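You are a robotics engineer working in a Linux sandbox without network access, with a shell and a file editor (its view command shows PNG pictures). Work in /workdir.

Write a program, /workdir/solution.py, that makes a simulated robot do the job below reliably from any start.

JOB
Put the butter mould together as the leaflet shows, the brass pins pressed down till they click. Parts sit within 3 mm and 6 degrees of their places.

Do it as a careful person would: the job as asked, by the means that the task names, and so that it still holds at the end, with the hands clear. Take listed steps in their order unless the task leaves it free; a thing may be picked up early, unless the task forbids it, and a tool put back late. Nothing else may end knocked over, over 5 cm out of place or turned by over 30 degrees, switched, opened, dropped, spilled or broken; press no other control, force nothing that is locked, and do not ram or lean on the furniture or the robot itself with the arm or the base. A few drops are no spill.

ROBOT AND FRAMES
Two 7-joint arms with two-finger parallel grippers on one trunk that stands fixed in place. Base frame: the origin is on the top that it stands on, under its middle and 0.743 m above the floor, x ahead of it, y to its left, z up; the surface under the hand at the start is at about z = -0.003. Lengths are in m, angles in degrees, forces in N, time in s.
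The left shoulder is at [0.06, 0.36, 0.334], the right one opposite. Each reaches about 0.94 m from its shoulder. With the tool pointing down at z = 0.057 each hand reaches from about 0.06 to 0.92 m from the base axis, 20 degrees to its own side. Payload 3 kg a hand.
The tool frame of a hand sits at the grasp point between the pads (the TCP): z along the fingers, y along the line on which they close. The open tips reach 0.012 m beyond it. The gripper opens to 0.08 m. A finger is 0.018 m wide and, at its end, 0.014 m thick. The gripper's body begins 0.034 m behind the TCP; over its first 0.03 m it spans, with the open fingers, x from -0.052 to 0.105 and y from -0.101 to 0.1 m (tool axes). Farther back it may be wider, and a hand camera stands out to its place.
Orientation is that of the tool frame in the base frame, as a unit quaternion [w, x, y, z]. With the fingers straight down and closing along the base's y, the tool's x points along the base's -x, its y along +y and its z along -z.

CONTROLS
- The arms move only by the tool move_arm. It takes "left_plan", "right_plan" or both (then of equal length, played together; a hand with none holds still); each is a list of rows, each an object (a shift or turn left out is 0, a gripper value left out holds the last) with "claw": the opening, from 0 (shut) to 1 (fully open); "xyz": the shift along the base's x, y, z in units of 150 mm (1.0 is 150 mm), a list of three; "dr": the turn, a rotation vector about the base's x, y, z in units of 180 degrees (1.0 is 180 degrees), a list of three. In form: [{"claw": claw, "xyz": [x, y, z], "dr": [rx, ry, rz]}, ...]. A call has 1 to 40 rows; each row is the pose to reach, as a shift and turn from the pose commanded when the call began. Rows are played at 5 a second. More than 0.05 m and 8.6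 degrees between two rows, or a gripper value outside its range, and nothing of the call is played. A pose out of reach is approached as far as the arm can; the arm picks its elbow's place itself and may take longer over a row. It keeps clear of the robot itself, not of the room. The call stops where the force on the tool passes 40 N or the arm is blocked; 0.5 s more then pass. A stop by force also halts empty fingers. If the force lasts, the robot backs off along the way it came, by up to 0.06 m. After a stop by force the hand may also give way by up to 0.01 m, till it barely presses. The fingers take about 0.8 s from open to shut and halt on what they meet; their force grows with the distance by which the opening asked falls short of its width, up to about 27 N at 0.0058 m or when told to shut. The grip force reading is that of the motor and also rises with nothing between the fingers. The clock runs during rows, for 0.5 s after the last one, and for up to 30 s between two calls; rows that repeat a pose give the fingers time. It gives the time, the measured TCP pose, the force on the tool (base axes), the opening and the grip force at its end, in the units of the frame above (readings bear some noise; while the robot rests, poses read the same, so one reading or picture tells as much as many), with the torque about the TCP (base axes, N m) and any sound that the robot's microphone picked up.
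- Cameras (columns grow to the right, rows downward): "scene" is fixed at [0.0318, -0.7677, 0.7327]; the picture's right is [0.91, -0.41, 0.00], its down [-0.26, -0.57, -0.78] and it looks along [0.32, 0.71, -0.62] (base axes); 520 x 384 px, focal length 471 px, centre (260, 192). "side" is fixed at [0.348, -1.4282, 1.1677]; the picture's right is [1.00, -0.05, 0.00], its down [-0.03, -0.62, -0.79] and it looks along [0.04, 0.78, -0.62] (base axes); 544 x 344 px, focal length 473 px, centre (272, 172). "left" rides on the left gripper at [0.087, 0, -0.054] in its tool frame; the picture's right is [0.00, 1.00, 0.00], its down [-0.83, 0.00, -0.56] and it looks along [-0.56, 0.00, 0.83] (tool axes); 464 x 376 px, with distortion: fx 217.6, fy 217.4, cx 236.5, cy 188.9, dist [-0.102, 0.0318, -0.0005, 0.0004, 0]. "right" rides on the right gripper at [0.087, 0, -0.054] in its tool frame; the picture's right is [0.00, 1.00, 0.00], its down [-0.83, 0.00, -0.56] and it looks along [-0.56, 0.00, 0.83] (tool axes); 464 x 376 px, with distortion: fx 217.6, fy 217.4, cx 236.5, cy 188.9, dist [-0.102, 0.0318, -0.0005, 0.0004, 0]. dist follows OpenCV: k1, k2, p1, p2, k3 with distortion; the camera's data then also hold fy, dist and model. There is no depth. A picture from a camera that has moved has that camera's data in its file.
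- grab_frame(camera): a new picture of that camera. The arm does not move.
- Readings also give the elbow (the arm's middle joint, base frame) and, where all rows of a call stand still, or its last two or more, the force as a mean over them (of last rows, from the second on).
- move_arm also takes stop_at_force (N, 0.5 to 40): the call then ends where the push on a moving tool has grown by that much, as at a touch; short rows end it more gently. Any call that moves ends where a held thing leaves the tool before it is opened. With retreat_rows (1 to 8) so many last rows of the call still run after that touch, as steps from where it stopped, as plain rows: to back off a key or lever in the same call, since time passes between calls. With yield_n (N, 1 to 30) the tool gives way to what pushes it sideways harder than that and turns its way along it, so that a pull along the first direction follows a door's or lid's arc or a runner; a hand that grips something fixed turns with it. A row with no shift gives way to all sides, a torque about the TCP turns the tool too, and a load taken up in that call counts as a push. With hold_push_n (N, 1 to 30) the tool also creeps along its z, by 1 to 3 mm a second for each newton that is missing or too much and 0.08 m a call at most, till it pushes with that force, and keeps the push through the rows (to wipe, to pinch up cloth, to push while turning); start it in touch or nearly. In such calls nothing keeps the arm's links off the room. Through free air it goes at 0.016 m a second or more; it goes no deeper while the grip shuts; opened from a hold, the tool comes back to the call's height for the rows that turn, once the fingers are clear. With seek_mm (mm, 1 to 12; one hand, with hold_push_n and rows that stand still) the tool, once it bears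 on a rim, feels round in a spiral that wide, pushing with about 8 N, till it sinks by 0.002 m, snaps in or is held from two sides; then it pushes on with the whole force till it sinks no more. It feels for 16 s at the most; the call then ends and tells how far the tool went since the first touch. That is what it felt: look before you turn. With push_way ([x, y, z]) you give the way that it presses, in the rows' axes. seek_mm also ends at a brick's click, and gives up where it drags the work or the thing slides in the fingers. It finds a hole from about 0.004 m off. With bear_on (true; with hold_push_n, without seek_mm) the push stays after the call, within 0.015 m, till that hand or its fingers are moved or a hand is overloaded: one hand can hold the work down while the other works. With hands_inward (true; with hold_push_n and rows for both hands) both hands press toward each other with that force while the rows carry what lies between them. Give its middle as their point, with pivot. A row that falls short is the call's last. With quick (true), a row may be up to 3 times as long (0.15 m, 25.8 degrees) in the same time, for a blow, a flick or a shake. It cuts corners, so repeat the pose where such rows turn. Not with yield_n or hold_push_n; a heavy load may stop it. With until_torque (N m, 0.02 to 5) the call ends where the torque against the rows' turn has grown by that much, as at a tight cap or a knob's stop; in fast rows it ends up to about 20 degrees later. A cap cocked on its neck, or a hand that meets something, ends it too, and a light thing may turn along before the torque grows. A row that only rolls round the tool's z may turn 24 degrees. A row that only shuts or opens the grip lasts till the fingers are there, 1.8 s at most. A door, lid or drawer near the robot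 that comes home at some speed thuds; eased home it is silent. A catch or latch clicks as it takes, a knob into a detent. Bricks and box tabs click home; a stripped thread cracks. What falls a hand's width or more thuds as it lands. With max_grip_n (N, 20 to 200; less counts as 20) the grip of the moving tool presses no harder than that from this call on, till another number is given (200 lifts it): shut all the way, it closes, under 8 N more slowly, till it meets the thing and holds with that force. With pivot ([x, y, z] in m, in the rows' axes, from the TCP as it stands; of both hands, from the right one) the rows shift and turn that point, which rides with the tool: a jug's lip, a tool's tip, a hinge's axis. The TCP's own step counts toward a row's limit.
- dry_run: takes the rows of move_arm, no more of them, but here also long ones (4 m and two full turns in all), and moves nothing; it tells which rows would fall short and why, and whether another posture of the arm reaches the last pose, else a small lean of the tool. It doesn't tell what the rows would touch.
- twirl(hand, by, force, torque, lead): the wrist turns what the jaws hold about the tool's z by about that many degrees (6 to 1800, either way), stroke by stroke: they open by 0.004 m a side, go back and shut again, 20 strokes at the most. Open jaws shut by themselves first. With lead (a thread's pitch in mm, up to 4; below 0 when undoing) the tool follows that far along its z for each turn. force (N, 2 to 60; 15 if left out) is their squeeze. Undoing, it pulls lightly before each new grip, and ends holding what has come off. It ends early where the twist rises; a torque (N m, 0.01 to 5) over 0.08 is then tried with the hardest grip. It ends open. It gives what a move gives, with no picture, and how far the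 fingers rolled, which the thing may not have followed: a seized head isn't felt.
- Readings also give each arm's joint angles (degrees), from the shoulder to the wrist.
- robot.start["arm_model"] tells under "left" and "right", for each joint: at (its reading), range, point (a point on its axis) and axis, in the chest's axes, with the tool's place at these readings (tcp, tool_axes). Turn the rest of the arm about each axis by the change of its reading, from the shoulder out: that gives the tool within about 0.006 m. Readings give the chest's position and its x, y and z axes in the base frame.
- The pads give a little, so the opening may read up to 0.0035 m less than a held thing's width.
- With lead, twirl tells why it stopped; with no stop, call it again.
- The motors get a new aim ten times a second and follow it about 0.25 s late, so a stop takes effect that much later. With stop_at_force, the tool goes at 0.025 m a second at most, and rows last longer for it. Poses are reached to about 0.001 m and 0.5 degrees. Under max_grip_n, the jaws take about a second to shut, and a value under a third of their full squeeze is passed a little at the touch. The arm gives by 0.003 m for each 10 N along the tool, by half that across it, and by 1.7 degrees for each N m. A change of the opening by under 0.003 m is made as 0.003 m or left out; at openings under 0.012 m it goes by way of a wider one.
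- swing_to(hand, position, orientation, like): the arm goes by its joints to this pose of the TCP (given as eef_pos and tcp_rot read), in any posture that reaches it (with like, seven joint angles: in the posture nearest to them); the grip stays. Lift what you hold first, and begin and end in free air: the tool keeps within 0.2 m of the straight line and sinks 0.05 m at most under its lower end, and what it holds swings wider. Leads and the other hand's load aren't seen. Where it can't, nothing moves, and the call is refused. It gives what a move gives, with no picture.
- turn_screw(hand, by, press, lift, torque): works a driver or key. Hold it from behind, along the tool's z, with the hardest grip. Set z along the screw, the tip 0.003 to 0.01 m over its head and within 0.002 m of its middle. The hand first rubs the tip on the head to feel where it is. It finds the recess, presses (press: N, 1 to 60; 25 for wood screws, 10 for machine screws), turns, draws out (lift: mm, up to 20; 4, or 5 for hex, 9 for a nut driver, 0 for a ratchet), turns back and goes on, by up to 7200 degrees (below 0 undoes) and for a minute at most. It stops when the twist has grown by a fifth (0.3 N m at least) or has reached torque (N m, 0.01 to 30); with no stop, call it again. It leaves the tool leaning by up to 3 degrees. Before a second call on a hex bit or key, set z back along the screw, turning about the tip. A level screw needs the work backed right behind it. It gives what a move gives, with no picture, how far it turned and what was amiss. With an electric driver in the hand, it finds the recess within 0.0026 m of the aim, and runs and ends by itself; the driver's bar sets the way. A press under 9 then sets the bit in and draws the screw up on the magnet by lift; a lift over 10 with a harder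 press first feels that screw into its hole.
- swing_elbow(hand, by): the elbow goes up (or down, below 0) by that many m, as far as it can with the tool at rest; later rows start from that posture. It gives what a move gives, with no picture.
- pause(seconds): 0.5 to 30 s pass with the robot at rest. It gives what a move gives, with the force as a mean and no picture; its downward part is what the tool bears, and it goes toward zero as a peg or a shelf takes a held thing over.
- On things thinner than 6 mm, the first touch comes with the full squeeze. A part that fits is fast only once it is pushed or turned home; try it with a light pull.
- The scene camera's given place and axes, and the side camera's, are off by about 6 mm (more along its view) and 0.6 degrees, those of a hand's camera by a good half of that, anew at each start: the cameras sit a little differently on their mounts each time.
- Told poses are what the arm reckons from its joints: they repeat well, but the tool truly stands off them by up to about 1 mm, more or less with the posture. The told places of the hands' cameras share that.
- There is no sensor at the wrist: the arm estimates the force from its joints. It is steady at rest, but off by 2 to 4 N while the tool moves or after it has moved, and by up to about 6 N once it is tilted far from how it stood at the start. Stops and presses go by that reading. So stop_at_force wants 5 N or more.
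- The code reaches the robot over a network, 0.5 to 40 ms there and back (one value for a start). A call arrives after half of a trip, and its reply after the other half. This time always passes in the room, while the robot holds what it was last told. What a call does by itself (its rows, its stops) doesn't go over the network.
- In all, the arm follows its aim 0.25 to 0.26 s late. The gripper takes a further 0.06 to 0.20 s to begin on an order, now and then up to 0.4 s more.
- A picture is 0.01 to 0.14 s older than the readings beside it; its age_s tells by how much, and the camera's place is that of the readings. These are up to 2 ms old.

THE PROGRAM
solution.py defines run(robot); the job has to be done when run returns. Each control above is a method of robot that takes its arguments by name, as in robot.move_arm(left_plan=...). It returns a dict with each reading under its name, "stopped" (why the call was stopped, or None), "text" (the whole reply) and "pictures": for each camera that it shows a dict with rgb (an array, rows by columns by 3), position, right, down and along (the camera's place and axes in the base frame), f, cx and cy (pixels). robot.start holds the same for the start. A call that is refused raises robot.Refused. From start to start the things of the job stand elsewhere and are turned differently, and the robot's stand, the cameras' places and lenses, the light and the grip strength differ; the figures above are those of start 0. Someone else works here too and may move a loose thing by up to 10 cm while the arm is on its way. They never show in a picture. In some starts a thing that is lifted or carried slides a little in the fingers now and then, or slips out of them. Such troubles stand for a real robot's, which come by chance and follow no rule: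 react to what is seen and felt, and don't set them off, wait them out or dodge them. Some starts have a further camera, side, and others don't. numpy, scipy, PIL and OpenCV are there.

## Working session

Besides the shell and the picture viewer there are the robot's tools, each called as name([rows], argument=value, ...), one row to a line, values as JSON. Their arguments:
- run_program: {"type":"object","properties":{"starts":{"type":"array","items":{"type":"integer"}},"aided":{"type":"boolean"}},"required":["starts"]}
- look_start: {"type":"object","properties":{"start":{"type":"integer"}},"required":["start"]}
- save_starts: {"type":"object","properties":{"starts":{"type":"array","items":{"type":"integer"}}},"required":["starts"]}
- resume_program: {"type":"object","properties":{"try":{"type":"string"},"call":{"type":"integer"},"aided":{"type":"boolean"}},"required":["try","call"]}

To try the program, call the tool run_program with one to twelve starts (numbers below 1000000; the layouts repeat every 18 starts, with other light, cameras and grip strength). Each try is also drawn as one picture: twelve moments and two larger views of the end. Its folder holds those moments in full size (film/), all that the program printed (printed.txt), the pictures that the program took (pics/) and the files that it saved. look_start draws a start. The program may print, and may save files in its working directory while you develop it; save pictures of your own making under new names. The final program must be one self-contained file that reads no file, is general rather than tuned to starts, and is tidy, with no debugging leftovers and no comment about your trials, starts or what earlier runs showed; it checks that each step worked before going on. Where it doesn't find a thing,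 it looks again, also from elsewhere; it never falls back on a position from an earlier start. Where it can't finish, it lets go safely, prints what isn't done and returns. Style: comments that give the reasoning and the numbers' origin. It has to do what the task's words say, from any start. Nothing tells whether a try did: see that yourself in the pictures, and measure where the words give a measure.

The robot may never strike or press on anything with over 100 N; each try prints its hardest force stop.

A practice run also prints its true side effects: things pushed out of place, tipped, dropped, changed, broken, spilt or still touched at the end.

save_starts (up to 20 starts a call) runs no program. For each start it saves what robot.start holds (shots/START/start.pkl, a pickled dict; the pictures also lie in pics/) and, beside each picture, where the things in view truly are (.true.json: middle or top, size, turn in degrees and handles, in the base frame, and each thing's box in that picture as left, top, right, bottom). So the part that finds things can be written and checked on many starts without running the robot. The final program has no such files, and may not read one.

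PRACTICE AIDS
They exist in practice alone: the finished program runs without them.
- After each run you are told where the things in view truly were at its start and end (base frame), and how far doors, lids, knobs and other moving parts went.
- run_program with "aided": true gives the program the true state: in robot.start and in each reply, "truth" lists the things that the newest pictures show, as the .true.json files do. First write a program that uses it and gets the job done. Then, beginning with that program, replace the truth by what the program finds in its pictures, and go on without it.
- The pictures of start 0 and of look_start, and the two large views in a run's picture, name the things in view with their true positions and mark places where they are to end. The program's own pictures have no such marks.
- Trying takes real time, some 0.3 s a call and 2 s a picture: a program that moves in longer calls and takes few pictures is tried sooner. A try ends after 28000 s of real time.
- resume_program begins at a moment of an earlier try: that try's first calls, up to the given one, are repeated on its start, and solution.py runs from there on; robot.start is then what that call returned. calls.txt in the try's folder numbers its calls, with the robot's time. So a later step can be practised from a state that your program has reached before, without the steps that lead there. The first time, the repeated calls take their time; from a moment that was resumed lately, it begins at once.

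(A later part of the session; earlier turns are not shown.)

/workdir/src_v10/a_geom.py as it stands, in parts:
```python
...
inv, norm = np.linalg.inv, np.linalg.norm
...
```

run_program(starts=[131,132,133,134,135,136,137,138,139,140,141,142], aided=false)

```text
start 131: the program ran to its end; ended at 1510 s after 863 calls; force stops 0; side effects: none; picture: runs/033_start131/film.png
truly, at the start (base frame, m): butter mould base middle [0.329, 0.245, 0.007], turned -6.0 degrees; carved print block middle [0.286, 0.015, 0.006], turned -116.0 degrees; grooved side middle [0.46, 0.448, 0.036], turned -8.0 degrees; end piece middle [0.429, 0.614, 0.04], turned -74.0 degrees; wooden yoke middle [0.353, -0.039, 0.014], turned 164.0 degrees; grooved side middle [0.451, 0.383, 0.036], turned -8.0 degrees; end piece middle [0.444, 0.56, 0.04], turned -74.0 degrees; wooden yoke middle [0.387, -0.218, 0.014], turned -97.0 degrees; butter presser middle [0.462, 0.047, 0.036], turned 80.0 degrees; brass pin middle [0.515, 0.639, 0.054], turned -74.0 degrees; brass pin middle [0.531, 0.585, 0.054], turned -74.0 degrees; leaflet middle [0.639, 0.137, 0.128], turned -102.0 degrees; short drainer middle [0.475, 0.598, 0.011], turned -74.0 degrees; long drainer middle [0.455, 0.416, 0.006], turned -98.0 degrees
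truly, at the end (base frame, m): butter mould base middle [0.304, 0.232, 0.007], turned -19.0 degrees; carved print block middle [0.305, 0.232, 0.023], turned 161.0 degrees; grooved side middle [0.316, 0.263, 0.042], turned 161.0 degrees; end piece middle [0.361, 0.212, 0.046], turned 161.0 degrees; wooden yoke middle [0.23, 0.259, 0.072], turned -20.0 degrees; grooved side middle [0.294, 0.201, 0.042], turned -19.0 degrees; end piece middle [0.247, 0.252, 0.046], turned -19.0 degrees; wooden yoke middle [0.378, 0.207, 0.072], turned -19.0 degrees; butter presser middle [0.303, 0.233, 0.074], turned -19.0 degrees; brass pin middle [0.378, 0.207, 0.057], turned -64.0 degrees; brass pin middle [0.23, 0.258, 0.056], turned -102.0 degrees
Setback: the end piece slipped out of the fingers.
Setback: the yoke slipped out of the fingers.
Setback: the brass pin slipped out of the fingers.
Setback: the brass pin slipped out of the fingers.
Setback: the brass pin is not where it was.
Setback: the brass pin slipped out of the fingers.
Setback: the brass pin slipped out of the fingers.
Setback: the presser slipped out of the fingers.
The butter mould is put together.

start 132: the program ran to its end; ended at 643 s after 432 calls; force stops 0; side effects: none; picture: runs/033_start132/film.png
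truly, at the start (base frame, m): butter mould base middle [0.233, -0.232, 0.004], turned 7.0 degrees; carved print block middle [0.283, -0.395, 0.004], turned -165.0 degrees; grooved side middle [0.353, 0.048, 0.033], turned -3.0 degrees; end piece middle [0.181, 0.18, 0.037], turned -83.0 degrees; wooden yoke middle [0.481, -0.243, 0.011], turned 136.0 degrees; grooved side middle [0.35, -0.018, 0.033], turned -3.0 degrees; end piece middle [0.188, 0.125, 0.037], turned -83.0 degrees; wooden yoke middle [0.404, -0.485, 0.011], turned 95.0 degrees; butter presser middle [0.398, -0.11, 0.033], turned 20.0 degrees; brass pin middle [0.27, 0.191, 0.052], turned -83.0 degrees; brass pin middle [0.277, 0.136, 0.052], turned -83.0 degrees; leaflet middle [0.64, -0.189, 0.126], turned -77.0 degrees; long drainer middle [0.351, 0.015, 0.003], turned -93.0 degrees; short drainer middle [0.224, 0.157, 0.008], turned -83.0 degrees
truly, at the end (base frame, m): butter mould base middle [0.234, -0.233, 0.004], turned 7.0 degrees; carved print block middle [0.233, -0.233, 0.021], turned -174.0 degrees; grooved side middle [0.23, -0.2, 0.039], turned -174.0 degrees; end piece middle [0.174, -0.24, 0.043], turned 6.0 degrees; wooden yoke middle [0.312, -0.225, 0.069], turned -174.0 degrees; grooved side middle [0.238, -0.265, 0.039], turned 6.0 degrees; end piece middle [0.294, -0.227, 0.043], turned 6.0 degrees; wooden yoke middle [0.156, -0.242, 0.069], turned -174.0 degrees; butter presser middle [0.234, -0.234, 0.071], turned -174.0 degrees; brass pin middle [0.156, -0.241, 0.054], turned 7.0 degrees; brass pin middle [0.311, -0.225, 0.054], turned -83.0 degrees
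The butter mould is put together.

start 133: the simulator could not run this start; take another

start 134: the program ran to its end; ended at 896 s after 590 calls; force stops 1, the hardest at 40 N; side effects: none; picture: runs/033_start134/film.png
truly, at the start (base frame, m): butter mould base middle [0.294, -0.203, 0.002], turned -146.0 degrees; carved print block middle [0.345, -0.345, 0.001], turned -61.0 degrees; grooved side middle [0.19, 0.024, 0.031], turned 26.0 degrees; end piece middle [0.112, 0.181, 0.035], turned -54.0 degrees; wooden yoke middle [0.509, -0.236, 0.009], turned -130.0 degrees; grooved side middle [0.219, -0.035, 0.031], turned 26.0 degrees; end piece middle [0.145, 0.135, 0.035], turned -54.0 degrees; wooden yoke middle [0.642, -0.39, 0.009], turned 11.0 degrees; butter presser middle [0.399, -0.062, 0.031], turned -79.0 degrees; brass pin middle [0.184, 0.234, 0.049], turned -54.0 degrees; brass pin middle [0.218, 0.189, 0.049], turned -54.0 degrees; leaflet middle [0.532, 0.068, 0.123], turned -57.0 degrees
truly, at the end (base frame, m): butter mould base middle [0.294, -0.204, 0.002], turned -146.0 degrees; carved print block middle [0.294, -0.204, 0.018], turned -146.0 degrees; grooved side middle [0.275, -0.177, 0.037], turned -146.0 degrees; end piece middle [0.244, -0.238, 0.041], turned -146.0 degrees; wooden yoke middle [0.358, -0.16, 0.067], turned 34.0 degrees; grooved side middle [0.313, -0.231, 0.037], turned 34.0 degrees; end piece middle [0.344, -0.17, 0.041], turned -145.0 degrees; wooden yoke middle [0.231, -0.247, 0.067], turned 34.0 degrees; butter presser middle [0.294, -0.204, 0.069], turned 34.0 degrees; brass pin middle [0.23, -0.247, 0.052], turned 26.0 degrees; brass pin middle [0.358, -0.16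, 0.052], turned 34.0 degrees
Setback: a part of the mould seems to have moved.
Setback: the brass pin does not seem to lie as it did.
The butter mould is put together.

start 135: the program ran to its end; ended at 653 s after 451 calls; force stops 0; side effects: none; picture: runs/033_start135/film.png
truly, at the start (base frame, m): butter mould base middle [0.191, -0.177, 0.004], turned -176.0 degrees; carved print block middle [0.287, -0.383, 0.004], turned -146.0 degrees; grooved side middle [0.285, 0.028, 0.033], turned 6.0 degrees; end piece middle [0.354, 0.177, 0.037], turned -72.0 degrees; wooden yoke middle [0.448, -0.414, 0.011], turned 39.0 degrees; grooved side middle [0.292, -0.038, 0.033], turned 6.0 degrees; end piece middle [0.372, 0.124, 0.037], turned -72.0 degrees; wooden yoke middle [0.386, -0.558, 0.011], turned 179.0 degrees; butter presser middle [0.436, -0.274, 0.033], turned -17.0 degrees; brass pin middle [0.439, 0.205, 0.052], turned -72.0 degrees; brass pin middle [0.457, 0.152, 0.052], turned -72.0 degrees; leaflet middle [0.649, -0.207, 0.126], turned -90.0 degrees; short drainer middle [0.401, 0.163, 0.008], turned -72.0 degrees; long drainer middle [0.288, -0.005, 0.003], turned -84.0 degrees
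truly, at the end (base frame, m): butter mould base middle [0.191, -0.177, 0.004], turned -176.0 degrees; carved print block middle [0.191, -0.177, 0.02], turned -176.0 degrees; grooved side middle [0.194, -0.21, 0.039], turned 4.0 degrees; end piece middle [0.131, -0.182, 0.043], turned -176.0 degrees; wooden yoke middle [0.269, -0.172, 0.069], turned -176.0 degrees; grooved side middle [0.189, -0.145, 0.039], turned -176.0 degrees; end piece middle [0.252, -0.173, 0.043], turned -176.0 degrees; wooden yoke middle [0.113, -0.183, 0.069], turned 5.0 degrees; butter presser middle [0.19, -0.178, 0.071], turned 4.0 degrees; brass pin middle [0.113, -0.183, 0.054], turned -115.0 degrees; brass pin middle [0.269, -0.171, 0.055], turned 124.0 degrees
Setback: the presser slipped out of the fingers.
The butter mould is put together.

start 136: the simulator could not run this start; take another

start 137: the program ran to its end; ended at 630 s after 425 calls; force stops 0; side effects: none; picture: runs/033_start137/film.png
truly, at the start (base frame, m): butter mould base middle [0.258, -0.27, 0.001], turned -169.0 degrees; carved print block middle [0.243, -0.387, 0.001], turned -177.0 degrees; grooved side middle [0.241, -0.049, 0.03], turned 31.0 degrees; end piece middle [0.229, 0.15, 0.034], turned -95.0 degrees; wooden yoke middle [0.311, -0.635, 0.008], turned 45.0 degrees; grooved side middle [0.275, -0.106, 0.03], turned 31.0 degrees; end piece middle [0.224, 0.094, 0.034], turned -95.0 degrees; wooden yoke middle [0.439, -0.736, 0.008], turned 8.0 degrees; butter presser middle [0.427, -0.449, 0.03], turned -157.0 degrees; brass pin middle [0.319, 0.142, 0.049], turned -95.0 degrees; brass pin middle [0.314, 0.086, 0.049], turned -95.0 degrees; leaflet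 middle [0.621, -0.12, 0.123], turned -81.0 degrees; long drainer middle [0.258, -0.077, 0.0], turned -59.0 degrees; short drainer middle [0.267, 0.118, 0.005], turned -95.0 degrees
truly, at the end (base frame, m): butter mould base middle [0.297, -0.263, 0.001], turned 168.0 degrees; carved print block middle [0.297, -0.263, 0.018], turned 168.0 degrees; grooved side middle [0.29, -0.295, 0.036], turned -12.0 degrees; end piece middle [0.356, -0.276, 0.04], turned -12.0 degrees; wooden yoke middle [0.221, -0.247, 0.066], turned 168.0 degrees; grooved side middle [0.304, -0.231, 0.036], turned 168.0 degrees; end piece middle [0.238, -0.25, 0.04], turned 168.0 degrees; wooden yoke middle [0.374, -0.279, 0.066], turned 168.0 degrees; butter presser middle [0.298, -0.263, 0.068], turned 168.0 degrees; brass pin middle [0.373, -0.279, 0.052], turned -131.0 degrees; brass pin middle [0.221, -0.247, 0.051], turned -73.0 degrees
The butter mould is put together.

start 138: the program ran to its end; ended at 673 s after 448 calls; force stops 0; side effects: none; picture: runs/033_start138/film.png
truly, at the start (base frame, m): butter mould base middle [0.291, -0.032, 0.005], turned 33.0 degrees; carved print block middle [0.417, -0.079, 0.005], turned -142.0 degrees; grooved side middle [0.161, 0.094, 0.034], turned 32.0 degrees; end piece middle [0.156, 0.254, 0.038], turned -39.0 degrees; wooden yoke middle [0.63, -0.427, 0.012], turned 41.0 degrees; grooved side middle [0.196, 0.038, 0.034], turned 32.0 degrees; end piece middle [0.199, 0.219, 0.038], turned -39.0 degrees; wooden yoke middle [0.463, -0.518, 0.012], turned -82.0 degrees; butter presser middle [0.489, -0.289, 0.034], turned 46.0 degrees; brass pin middle [0.212, 0.324, 0.053], turned -39.0 degrees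; brass pin middle [0.255, 0.289, 0.053], turned -39.0 degrees; leaflet middle [0.534, 0.083, 0.127], turned -58.0 degrees; short drainer middle [0.202, 0.268, 0.009], turned -39.0 degrees
truly, at the end (base frame, m): butter mould base middle [0.292, -0.033, 0.005], turned 34.0 degrees; carved print block middle [0.292, -0.032, 0.021], turned -146.0 degrees; grooved side middle [0.31, -0.06, 0.04], turned 34.0 degrees; end piece middle [0.242, -0.067, 0.044], turned 33.0 degrees; wooden yoke middle [0.358, 0.012, 0.07], turned -147.0 degrees; grooved side middle [0.273, -0.006, 0.04], turned -146.0 degrees; end piece middle [0.342, 0.001, 0.044], turned 34.0 degrees; wooden yoke middle [0.228, -0.076, 0.07], turned 34.0 degrees; butter presser middle [0.293, -0.031, 0.072], turned 34.0 degrees; brass pin middle [0.227, -0.076, 0.056], turned 33.0 degrees; brass pin middle [0.357, 0.011, 0.055], turned 124.0 degrees
The butter mould is put together.

start 139: the program ran to its end; ended at 811 s after 530 calls; force stops 0; side effects: none; picture: runs/033_start139/film.png
truly, at the start (base frame, m): butter mould base middle [0.209, -0.152, 0.011], turned 41.0 degrees; carved print block middle [0.467, -0.223, 0.01], turned 153.0 degrees; grooved side middle [0.237, 0.12, 0.04], turned 26.0 degrees; end piece middle [0.032, 0.164, 0.044], turned -60.0 degrees; wooden yoke middle [0.259, -0.316, 0.018], turned 139.0 degrees; grooved side middle [0.266, 0.061, 0.04], turned 26.0 degrees; end piece middle [0.06, 0.116, 0.044], turned -60.0 degrees; wooden yoke middle [0.552, -0.422, 0.018], turned 169.0 degrees; butter presser middle [0.425, -0.058, 0.04], turned 132.0 degrees; brass pin middle [0.11, 0.209, 0.059], turned -60.0 degrees; brass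 pin middle [0.138, 0.161, 0.059], turned -60.0 degrees; leaflet middle [0.557, 0.078, 0.132], turned -54.0 degrees; long drainer middle [0.251, 0.09, 0.01], turned -64.0 degrees
truly, at the end (base frame, m): butter mould base middle [0.188, -0.118, 0.011], turned 18.0 degrees; carved print block middle [0.188, -0.119, 0.027], turned 18.0 degrees; grooved side middle [0.178, -0.087, 0.046], turned -162.0 degrees; end piece middle [0.13, -0.137, 0.05], turned 18.0 degrees; wooden yoke middle [0.114, -0.143, 0.076], turned 18.0 degrees; grooved side middle [0.198, -0.15, 0.046], turned 18.0 degrees; end piece middle [0.246, -0.1, 0.05], turned 18.0 degrees; wooden yoke middle [0.262, -0.094, 0.076], turned -162.0 degrees; butter presser middle [0.187, -0.118, 0.078], turned -162.0 degrees; brass pin middle [0.114, -0.142, 0.061], turned 117.0 degrees; brass pin middle [0.262, -0.094, 0.061], turned 33.0 degrees
Setback: things near the end piece have been moved.
Setback: the end piece does not seem to lie as it did.
Setback: the end piece does not seem to lie as it did.
Setback: the brass pin does not seem to lie as it did.
Setback: the brass pin does not seem to lie as it did.
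The butter mould is put together.

start 140: the program ran to its end; ended at 1121 s after 706 calls; force stops 0; side effects: none; picture: runs/033_start140/film.png
truly, at the start (base frame, m): butter mould base middle [0.251, -0.305, 0.007], turned 157.0 degrees; carved print block middle [0.435, -0.293, 0.007], turned 101.0 degrees; grooved side middle [0.422, -0.006, 0.036], turned 6.0 degrees; end piece middle [0.286, 0.129, 0.04], turned -91.0 degrees; wooden yoke middle [0.43, -0.433, 0.014], turned -165.0 degrees; grooved side middle [0.429, -0.071, 0.036], turned 6.0 degrees; end piece middle [0.285, 0.073, 0.04], turned -91.0 degrees; wooden yoke middle [0.525, -0.525, 0.014], turned 89.0 degrees; butter presser middle [0.348, -0.537, 0.036], turned -131.0 degrees; brass pin middle [0.376, 0.127, 0.055], turned -91.0 degrees; brass pin middle [0.375, 0.071, 0.055], turned -91.0 degrees; leaflet middle [0.677, -0.208, 0.129], turned -80.0 degrees; long drainer middle [0.426, -0.039, 0.006], turned -84.0 degrees; short drainer middle [0.326, 0.1, 0.011], turned -91.0 degrees
truly, at the end (base frame, m): butter mould base middle [0.251, -0.304, 0.007], turned 157.0 degrees; carved print block middle [0.252, -0.303, 0.024], turned -23.0 degrees; grooved side middle [0.239, -0.334, 0.042], turned 157.0 degrees; end piece middle [0.196, -0.28, 0.046], turned 157.0 degrees; wooden yoke middle [0.323, -0.335, 0.072], turned 157.0 degrees; grooved side middle [0.264, -0.274, 0.042], turned 157.0 degrees; end piece middle [0.307, -0.328, 0.046], turned 157.0 degrees; wooden yoke middle [0.18, -0.275, 0.072], turned -23.0 degrees; butter presser middle [0.251, -0.304, 0.074], turned -23.0 degrees; brass pin middle [0.18, -0.274, 0.058], turned -54.0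 degrees; brass pin middle [0.323, -0.335, 0.058], turned 112.0 degrees
Setback: the grooved side slipped out of the fingers.
Setback: the grooved side slipped out of the fingers.
Setback: the grooved side slipped out of the fingers.
Setback: the end piece slipped out of the fingers.
Setback: the brass pin slipped out of the fingers.
The butter mould is put together.

start 141: the program ran to its end; ended at 570 s after 389 calls; force stops 0; side effects: none; picture: runs/033_start141/film.png
truly, at the start (base frame, m): butter mould base middle [0.395, -0.242, 0.003], turned -172.0 degrees; carved print block middle [0.317, -0.398, 0.003], turned -90.0 degrees; grooved side middle [0.356, -0.025, 0.032], turned -12.0 degrees; end piece middle [0.399, 0.155, 0.036], turned -125.0 degrees; wooden yoke middle [0.173, -0.658, 0.01], turned 179.0 degrees; grooved side middle [0.341, -0.09, 0.032], turned -12.0 degrees; end piece middle [0.366, 0.109, 0.036], turned -125.0 degrees; wooden yoke middle [0.268, -0.518, 0.01], turned -11.0 degrees; butter presser middle [0.393, -0.529, 0.032], turned -180.0 degrees; brass pin middle [0.472, 0.103, 0.051], turned -125.0 degrees; brass pin middle [0.44, 0.057, 0.051], turned -125.0 degrees; leaflet middle [0.621, -0.299, 0.125], turned -99.0 degrees; short drainer middle [0.415, 0.109, 0.007], turned -125.0 degrees; long drainer middle [0.349, -0.057, 0.002], turned -102.0 degrees
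truly, at the end (base frame, m): butter mould base middle [0.396, -0.243, 0.003], turned -172.0 degrees; carved print block middle [0.396, -0.243, 0.019], turned 8.0 degrees; grooved side middle [0.391, -0.21, 0.038], turned -172.0 degrees; end piece middle [0.456, -0.234, 0.042], turned 8.0 degrees; wooden yoke middle [0.474, -0.232, 0.068], turned -171.0 degrees; grooved side middle [0.401, -0.275, 0.038], turned 9.0 degrees; end piece middle [0.336, -0.252, 0.042], turned -171.0 degrees; wooden yoke middle [0.32, -0.255, 0.068], turned -171.0 degrees; butter presser middle [0.396, -0.242, 0.07], turned -171.0 degrees; brass pin middle [0.474, -0.231, 0.054], turned -142.0 degrees; brass pin middle [0.319, -0.254, 0.053], turned -141.0 degrees
The butter mould is put together.

start 142: the program ran to its end; ended at 632 s after 427 calls; force stops 0; side effects: none; picture: runs/033_start142/film.png
truly, at the start (base frame, m): butter mould base middle [0.223, 0.226, 0.004], turned 77.0 degrees; carved print block middle [0.275, -0.021, 0.004], turned -96.0 degrees; grooved side middle [0.355, 0.462, 0.033], turned 1.0 degrees; end piece middle [0.178, 0.61, 0.037], turned -76.0 degrees; wooden yoke middle [0.458, -0.049, 0.011], turned -136.0 degrees; grooved side middle [0.356, 0.396, 0.033], turned 1.0 degrees; end piece middle [0.192, 0.556, 0.037], turned -76.0 degrees; wooden yoke middle [0.266, -0.169, 0.011], turned 48.0 degrees; butter presser middle [0.409, 0.202, 0.033], turned 56.0 degrees; brass pin middle [0.266, 0.632, 0.052], turned -76.0 degrees; brass pin middle [0.279, 0.578, 0.052], turned -76.0 degrees; long drainer middle [0.356, 0.429, 0.003], turned -89.0 degrees; short drainer middle [0.224, 0.593, 0.008], turned -76.0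 degrees; leaflet middle [0.598, 0.303, 0.126], turned -88.0 degrees
truly, at the end (base frame, m): butter mould base middle [0.223, 0.226, 0.004], turned 77.0 degrees; carved print block middle [0.223, 0.226, 0.02], turned -103.0 degrees; grooved side middle [0.191, 0.233, 0.039], turned -103.0 degrees; end piece middle [0.209, 0.167, 0.043], turned -103.0 degrees; wooden yoke middle [0.205, 0.151, 0.069], turned 77.0 degrees; grooved side middle [0.255, 0.219, 0.039], turned 77.0 degrees; end piece middle [0.236, 0.285, 0.043], turned -103.0 degrees; wooden yoke middle [0.241, 0.303, 0.069], turned 77.0 degrees; butter presser middle [0.224, 0.227, 0.071], turned -103.0 degrees; brass pin middle [0.241, 0.302, 0.054], turned -133.0 degrees; brass pin middle [0.206, 0.15, 0.055], turned -163.0 degrees
The butter mould is put together.
```

```bash
cd /workdir && ls runs/033_start134 && ls runs/033_start134/pics | wc -l && head -c 1500 runs/033_start134/calls.txt; echo; grep -niE "force|stop" runs/033_start134/calls.txt | grep -v "stop_at_force" | head -20; cat runs/033_start134/printed.txt
```

```text
calls.txt
film
film.png
pics
printed.txt
solution.py
206
1 1.1 s move_arm
2 2.5 s move_arm
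3 3.5 s pause
4 3.5 s grab_frame
5 4.5 s pause
6 4.5 s grab_frame
7 7.4 s swing_to
8 8.4 s pause
9 8.4 s grab_frame
10 10.4 s swing_to
11 11.5 s pause
12 11.5 s grab_frame
13 13.7 s swing_to
14 14.7 s pause
15 14.7 s grab_frame
16 17.0 s swing_to
17 18.6 s swing_to
18 20.8 s swing_to
19 21.8 s pause
20 21.8 s grab_frame
21 24.0 s swing_to
22 25.0 s pause
23 25.0 s grab_frame
24 27.9 s swing_to
25 30.7 s swing_to
26 31.7 s pause
27 31.7 s grab_frame
28 33.9 s swing_to
29 34.9 s pause
30 34.9 s grab_frame
31 38.4 s swing_to
32 39.4 s pause
33 39.4 s grab_frame
34 43.2 s swing_to
35 44.2 s pause
36 44.2 s grab_frame
37 46.8 s swing_to
38 48.9 s swing_to
39 50.8 s swing_to
40 52.9 s swing_to
41 53.9 s pause
42 53.9 s grab_frame
43 56.0 s swing_to
44 57.0 s pause
45 57.0 s grab_frame
46 72.5 s swing_to
47 74.9 s swing_to
48 77.5 s swing_to
49 78.5 s move_arm
50 79.5 s pause
51 79.5 s grab_frame
52 79.6 s dry_run
53 81.1 s move_arm
54 82.1 s pause
55 82.1 s grab_frame
56 82.2 s dry_run
57 83.1 s move_arm
58 84.8 s move_arm
59 86.5 s move_arm
60 88.2 s move_arm
61 89.9 s move_arm
62 92.4 s swing_to
63 94.2 s swing_to
64 95.2 s pause
65 95.2 s grab_frame
66 95.6 s dry_run
67 100.5 s move_arm
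68 101.5 s pause
69 101.5 s grab_frame
70 101.9 s dry_run
71 102.7 s move_arm
72 105.1 s move_arm
73 106.2 s move_arm
74 107.9 s move_arm
75 108.9 s pause
76 108.9 s grab_frame
77 110.8 s move_arm
78 117.0 s swing_to
79 118.1 s move_arm
80 119.1 s pause
81 119.1 
Setback: a part of the mould seems to have moved.
Setback: the brass pin does not seem to lie as it did.
The butter mould is put together.
```

View /workdir/runs/033_start134/film.png

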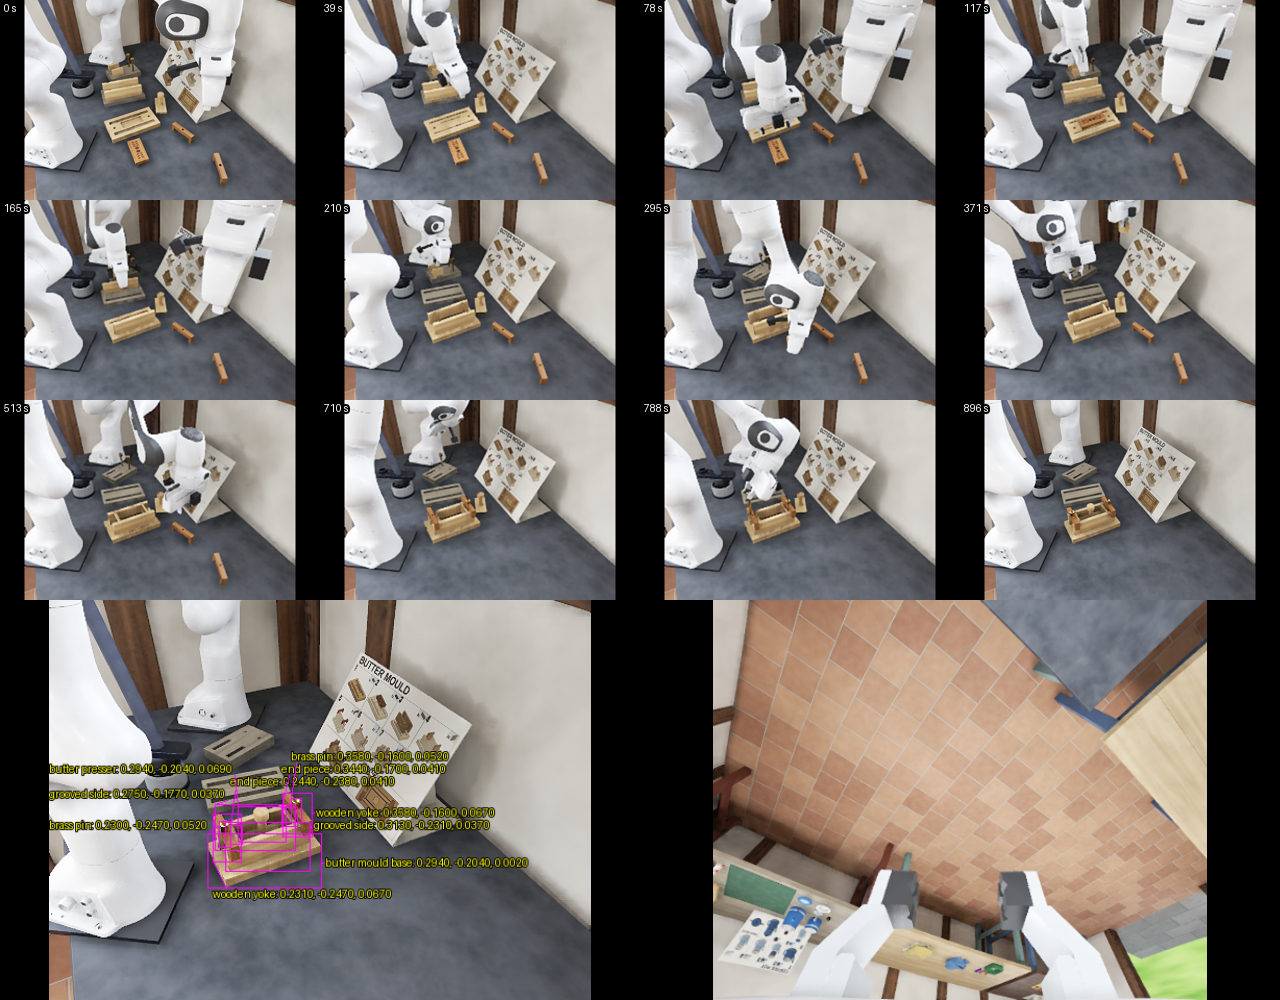

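View /workdir/runs/033_start131/film.png

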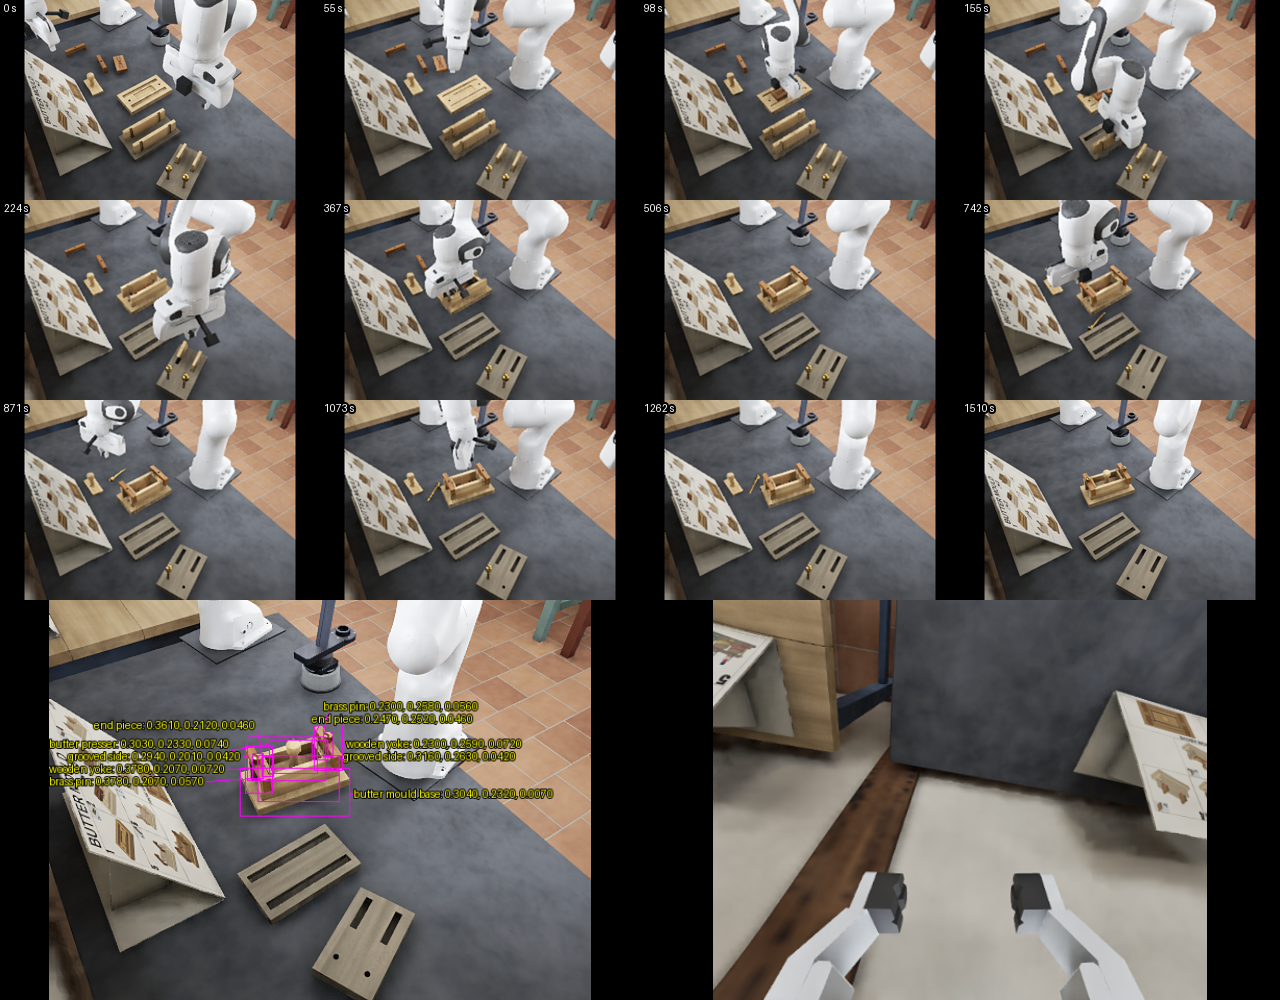

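```bash
cd /workdir && cat > dev/chk.py <<'E'
import re,sys,numpy as np
seats={'carved print block':([(0,0)],16.25,180),'grooved side':([(0,-33),(0,33)],35,360),'end piece':([(60.5,0),(-60.5,0)],39,180),
'wooden yoke':([(78,0),(-78,0)],65,180),'brass pin':([(78,0),(-78,0)],50,0),'butter presser':([(0,0)],67,180)}
for line in sys.stdin:
    if not line.strip(): continue
    tag,rest=line.split(':',1)
    it=[(n.strip(),np.array(eval(p))*1000,float(a)) for n,p,a in re.findall(r'([a-z ]+) middle (\[[^\]]*\]), turned (-?[\d.]+)',rest)]
    _,b,ya=it[0]; c,s=np.cos(np.radians(ya)),np.sin(np.radians(ya)); worst=0;wa=0;n=0;pz=[]
    for name,p,a in it[1:]:
        if name not in seats: continue
        d=p-b; l=np.array([c*d[0]+s*d[1],-s*d[0]+c*d[1],d[2]]); xy,z,sym=seats[name]
        e=[np.linalg.norm(l-(*q,z)) for q in xy]; k=int(np.argmin(e)); worst=max(worst,e[k]); n+=1
        if name=='brass pin': pz.append(round(l[2]-z))
        if sym: wa=max(wa,abs((a-ya-(180*k if sym==360 else 0)+sym/2)%sym-sym/2))
    print(tag,n,'parts; worst %.1f mm, %.0f deg; pins proud by'%(worst,wa),pz)
E
python dev/chk.py <<'E'
131: butter mould base middle [0.304, 0.232, 0.007], turned -19.0 degrees; carved print block middle [0.305, 0.232, 0.023], turned 161.0 degrees; grooved side middle [0.316, 0.263, 0.042], turned 161.0 degrees; end piece middle [0.361, 0.212, 0.046], turned 161.0 degrees; wooden yoke middle [0.23, 0.259, 0.072], turned -20.0 degrees; grooved side middle [0.294, 0.201, 0.042], turned -19.0 degrees; end piece middle [0.247, 0.252, 0.046], turned -19.0 degrees; wooden yoke middle [0.378, 0.207, 0.072], turned -19.0 degrees; butter presser middle [0.303, 0.233, 0.074], turned -19.0 degrees; brass pin middle [0.378, 0.207, 0.057], turned -64.0 degrees; brass pin middle [0.23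, 0.258, 0.056], turned -102.0 degrees
132: butter mould base middle [0.234, -0.233, 0.004], turned 7.0 degrees; carved print block middle [0.233, -0.233, 0.021], turned -174.0 degrees; grooved side middle [0.23, -0.2, 0.039], turned -174.0 degrees; end piece middle [0.174, -0.24, 0.043], turned 6.0 degrees; wooden yoke middle [0.312, -0.225, 0.069], turned -174.0 degrees; grooved side middle [0.238, -0.265, 0.039], turned 6.0 degrees; end piece middle [0.294, -0.227, 0.043], turned 6.0 degrees; wooden yoke middle [0.156, -0.242, 0.069], turned -174.0 degrees; butter presser middle [0.234, -0.234, 0.071], turned -174.0 degrees; brass pin middle [0.156, -0.241, 0.054], turned 7.0 degrees; brass pin middle [0.311, -0.225, 0.054], turned -83.0 degrees
134: butter mould base middle [0.294, -0.204, 0.002], turned -146.0 degrees; carved print block middle [0.294, -0.204, 0.018], turned -146.0 degrees; grooved side middle [0.275, -0.177, 0.037], turned -146.0 degrees; end piece middle [0.244, -0.238, 0.041], turned -146.0 degrees; wooden yoke middle [0.358, -0.16, 0.067], turned 34.0 degrees; grooved side middle [0.313, -0.231, 0.037], turned 34.0 degrees; end piece middle [0.344, -0.17, 0.041], turned -145.0 degrees; wooden yoke middle [0.231, -0.247, 0.067], turned 34.0 degrees; butter presser middle [0.294, -0.204, 0.069], turned 34.0 degrees; brass pin middle [0.23, -0.247, 0.052], turned 26.0 degrees; brass pin middle [0.358, -0.16, 0.052], turned 34.0 degrees
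135: butter mould base middle [0.191, -0.177, 0.004], turned -176.0 degrees; carved print block middle [0.191, -0.177, 0.02], turned -176.0 degrees; grooved side middle [0.194, -0.21, 0.039], turned 4.0 degrees; end piece middle [0.131, -0.182, 0.043], turned -176.0 degrees; wooden yoke middle [0.269, -0.172, 0.069], turned -176.0 degrees; grooved side middle [0.189, -0.145, 0.039], turned -176.0 degrees; end piece middle [0.252, -0.173, 0.043], turned -176.0 degrees; wooden yoke middle [0.113, -0.183, 0.069], turned 5.0 degrees; butter presser middle [0.19, -0.178, 0.071], turned 4.0 degrees; brass pin middle [0.113, -0.183, 0.054], turned -115.0 degrees; brass pin middle [0.269, -0.171, 0.055], turned 124.0 degrees
137: butter mould base middle [0.297, -0.263, 0.001], turned 168.0 degrees; carved print block middle [0.297, -0.263, 0.018], turned 168.0 degrees; grooved side middle [0.29, -0.295, 0.036], turned -12.0 degrees; end piece middle [0.356, -0.276, 0.04], turned -12.0 degrees; wooden yoke middle [0.221, -0.247, 0.066], turned 168.0 degrees; grooved side middle [0.304, -0.231, 0.036], turned 168.0 degrees; end piece middle [0.238, -0.25, 0.04], turned 168.0 degrees; wooden yoke middle [0.374, -0.279, 0.066], turned 168.0 degrees; butter presser middle [0.298, -0.263, 0.068], turned 168.0 degrees; brass pin middle [0.373, -0.279, 0.052], turned -131.0 degrees; brass pin middle [0.221, -0.247, 0.051], turned -73.0 degrees
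138: butter mould base middle [0.292, -0.033, 0.005], turned 34.0 degrees; carved print block middle [0.292, -0.032, 0.021], turned -146.0 degrees; grooved side middle [0.31, -0.06, 0.04], turned 34.0 degrees; end piece middle [0.242, -0.067, 0.044], turned 33.0 degrees; wooden yoke middle [0.358, 0.012, 0.07], turned -147.0 degrees; grooved side middle [0.273, -0.006, 0.04], turned -146.0 degrees; end piece middle [0.342, 0.001, 0.044], turned 34.0 degrees; wooden yoke middle [0.228, -0.076, 0.07], turned 34.0 degrees; butter presser middle [0.293, -0.031, 0.072], turned 34.0 degrees; brass pin middle [0.227, -0.076, 0.056], turned 33.0 degrees; brass pin middle [0.357, 0.011, 0.055], turned 124.0 degrees
139: butter mould base middle [0.188, -0.118, 0.011], turned 18.0 degrees; carved print block middle [0.188, -0.119, 0.027], turned 18.0 degrees; grooved side middle [0.178, -0.087, 0.046], turned -162.0 degrees; end piece middle [0.13, -0.137, 0.05], turned 18.0 degrees; wooden yoke middle [0.114, -0.143, 0.076], turned 18.0 degrees; grooved side middle [0.198, -0.15, 0.046], turned 18.0 degrees; end piece middle [0.246, -0.1, 0.05], turned 18.0 degrees; wooden yoke middle [0.262, -0.094, 0.076], turned -162.0 degrees; butter presser middle [0.187, -0.118, 0.078], turned -162.0 degrees; brass pin middle [0.114, -0.142, 0.061], turned 117.0 degrees; brass pin middle [0.262, -0.094, 0.061], turned 33.0 degrees
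140: butter mould base middle [0.251, -0.304, 0.007], turned 157.0 degrees; carved print block middle [0.252, -0.303, 0.024], turned -23.0 degrees; grooved side middle [0.239, -0.334, 0.042], turned 157.0 degrees; end piece middle [0.196, -0.28, 0.046], turned 157.0 degrees; wooden yoke middle [0.323, -0.335, 0.072], turned 157.0 degrees; grooved side middle [0.264, -0.274, 0.042], turned 157.0 degrees; end piece middle [0.307, -0.328, 0.046], turned 157.0 degrees; wooden yoke middle [0.18, -0.275, 0.072], turned -23.0 degrees; butter presser middle [0.251, -0.304, 0.074], turned -23.0 degrees; brass pin middle [0.18, -0.274, 0.058], turned -54.0 degrees; brass pin middle [0.323, -0.335, 0.058], turned 112.0 degrees
141: butter mould base middle [0.396, -0.243, 0.003], turned -172.0 degrees; carved print block middle [0.396, -0.243, 0.019], turned 8.0 degrees; grooved side middle [0.391, -0.21, 0.038], turned -172.0 degrees; end piece middle [0.456, -0.234, 0.042], turned 8.0 degrees; wooden yoke middle [0.474, -0.232, 0.068], turned -171.0 degrees; grooved side middle [0.401, -0.275, 0.038], turned 9.0 degrees; end piece middle [0.336, -0.252, 0.042], turned -171.0 degrees; wooden yoke middle [0.32, -0.255, 0.068], turned -171.0 degrees; butter presser middle [0.396, -0.242, 0.07], turned -171.0 degrees; brass pin middle [0.474, -0.231, 0.054], turned -142.0 degrees; brass pin middle [0.319, -0.254, 0.053], turned -141.0 degrees
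142: butter mould base middle [0.223, 0.226, 0.004], turned 77.0 degrees; carved print block middle [0.223, 0.226, 0.02], turned -103.0 degrees; grooved side middle [0.191, 0.233, 0.039], turned -103.0 degrees; end piece middle [0.209, 0.167, 0.043], turned -103.0 degrees; wooden yoke middle [0.205, 0.151, 0.069], turned 77.0 degrees; grooved side middle [0.255, 0.219, 0.039], turned 77.0 degrees; end piece middle [0.236, 0.285, 0.043], turned -103.0 degrees; wooden yoke middle [0.241, 0.303, 0.069], turned 77.0 degrees; butter presser middle [0.224, 0.227, 0.071], turned -103.0 degrees; brass pin middle [0.241, 0.302, 0.054], turned -133.0 degrees; brass pin middle [0.206, 0.15, 0.055], turned -163.0 degrees
E
ls runs/033_start140/film runs/033_start140/pics | tail -60
```

```text
131 10 parts; worst 1.6 mm, 1 deg; pins proud by [0, -1]
132 10 parts; worst 1.6 mm, 1 deg; pins proud by [0, 0]
134 10 parts; worst 1.8 mm, 1 deg; pins proud by [0, 0]
135 10 parts; worst 1.4 mm, 1 deg; pins proud by [0, 1]
137 10 parts; worst 1.1 mm, 0 deg; pins proud by [1, 0]
138 10 parts; worst 2.2 mm, 1 deg; pins proud by [1, 0]
139 10 parts; worst 1.0 mm, 0 deg; pins proud by [0, 0]
140 10 parts; worst 1.7 mm, 180 deg; pins proud by [1, 1]
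141 10 parts; worst 1.7 mm, 1 deg; pins proud by [1, 0]
142 10 parts; worst 1.4 mm, 0 deg; pins proud by [0, 1]
561_right.json
561_right.png
566_left.json
566_left.png
571_right.json
571_right.png
577_left.json
577_left.png
581_right.json
581_right.png
584_right.json
584_right.png
588_left.json
588_left.png
591_left.json
591_left.png
595_left.json
595_left.png
600_right.json
600_right.png
603_right.json
603_right.png
608_left.json
608_left.png
613_right.json
613_right.png
618_left.json
618_left.png
625_right.json
625_right.png
629_right.json
629_right.png
639_right.json
639_right.png
643_right.json
643_right.png
647_left.json
647_left.png
664_left.json
664_left.png
681_left.json
681_left.png
685_left.json
685_left.png
695_left.json
695_left.png
699_left.json
699_left.png
712_left.json
712_left.png
733_right.json
733_right.png
737_right.json
737_right.png
746_right.json
746_right.png
750_right.json
750_right.png
757_right.json
757_right.png
```

View /workdir/runs/033_start140/film.png

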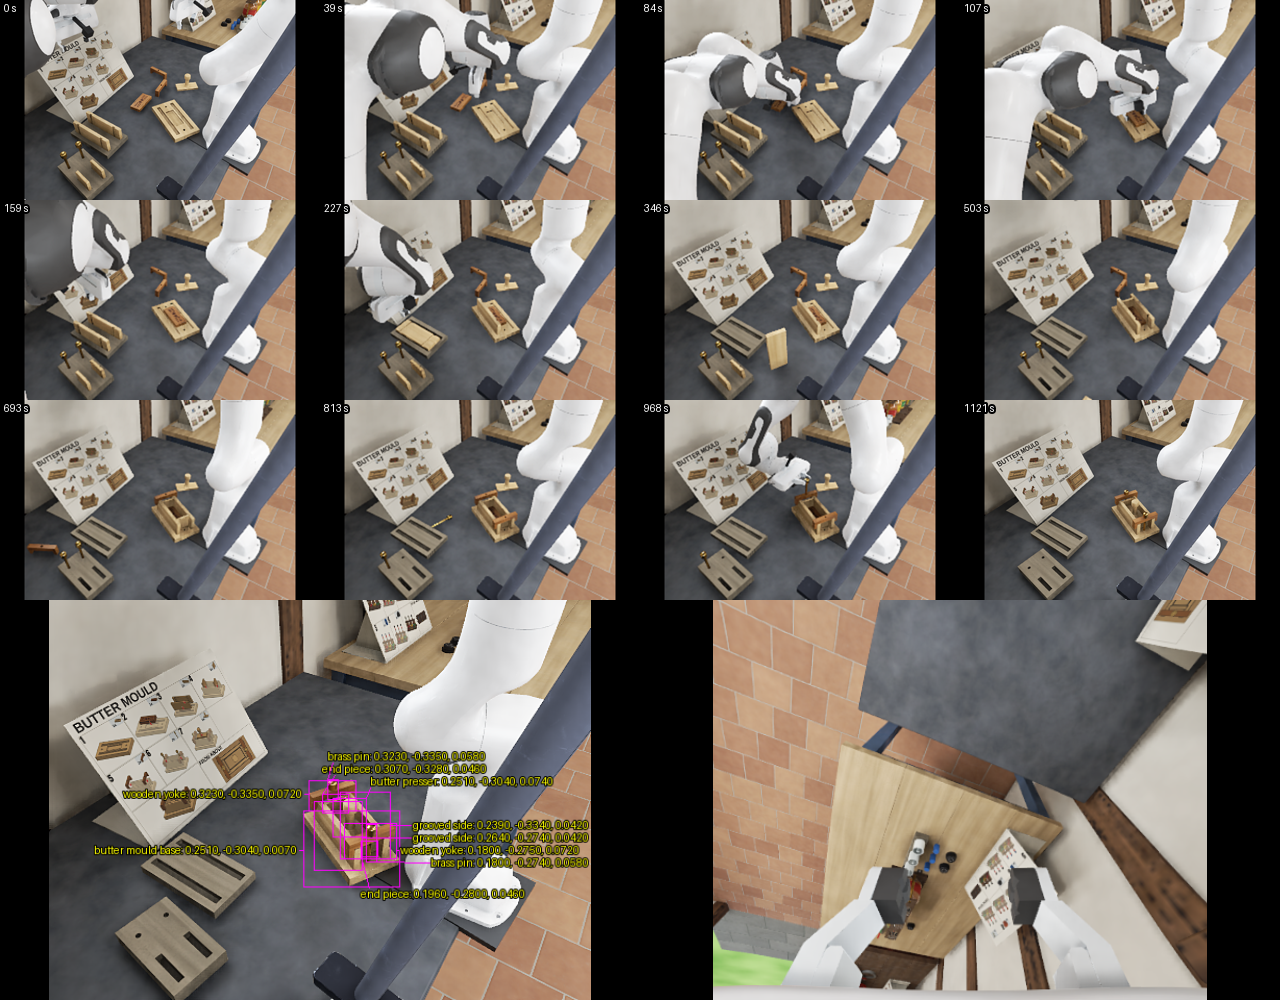

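```bash
cd /workdir && python - <<'E'
import cv2,glob,numpy as np
fs=sorted(glob.glob('runs/033_start140/pics/*.png'))
print(len(fs))
sel=fs[40:]
ims=[]
for f in sel:
    im=cv2.resize(cv2.imread(f),(186,150)); cv2.putText(im,f.split('/')[-1][:-4],(2,12),0,0.4,(0,255,255),1); ims.append(im)
while len(ims)%10: ims.append(ims[0]*0)
cv2.imwrite('dev/a.png',np.vstack([np.hstack(ims[i:i+10]) for i in range(0,len(ims),10)]))
E
```

```text
119
```

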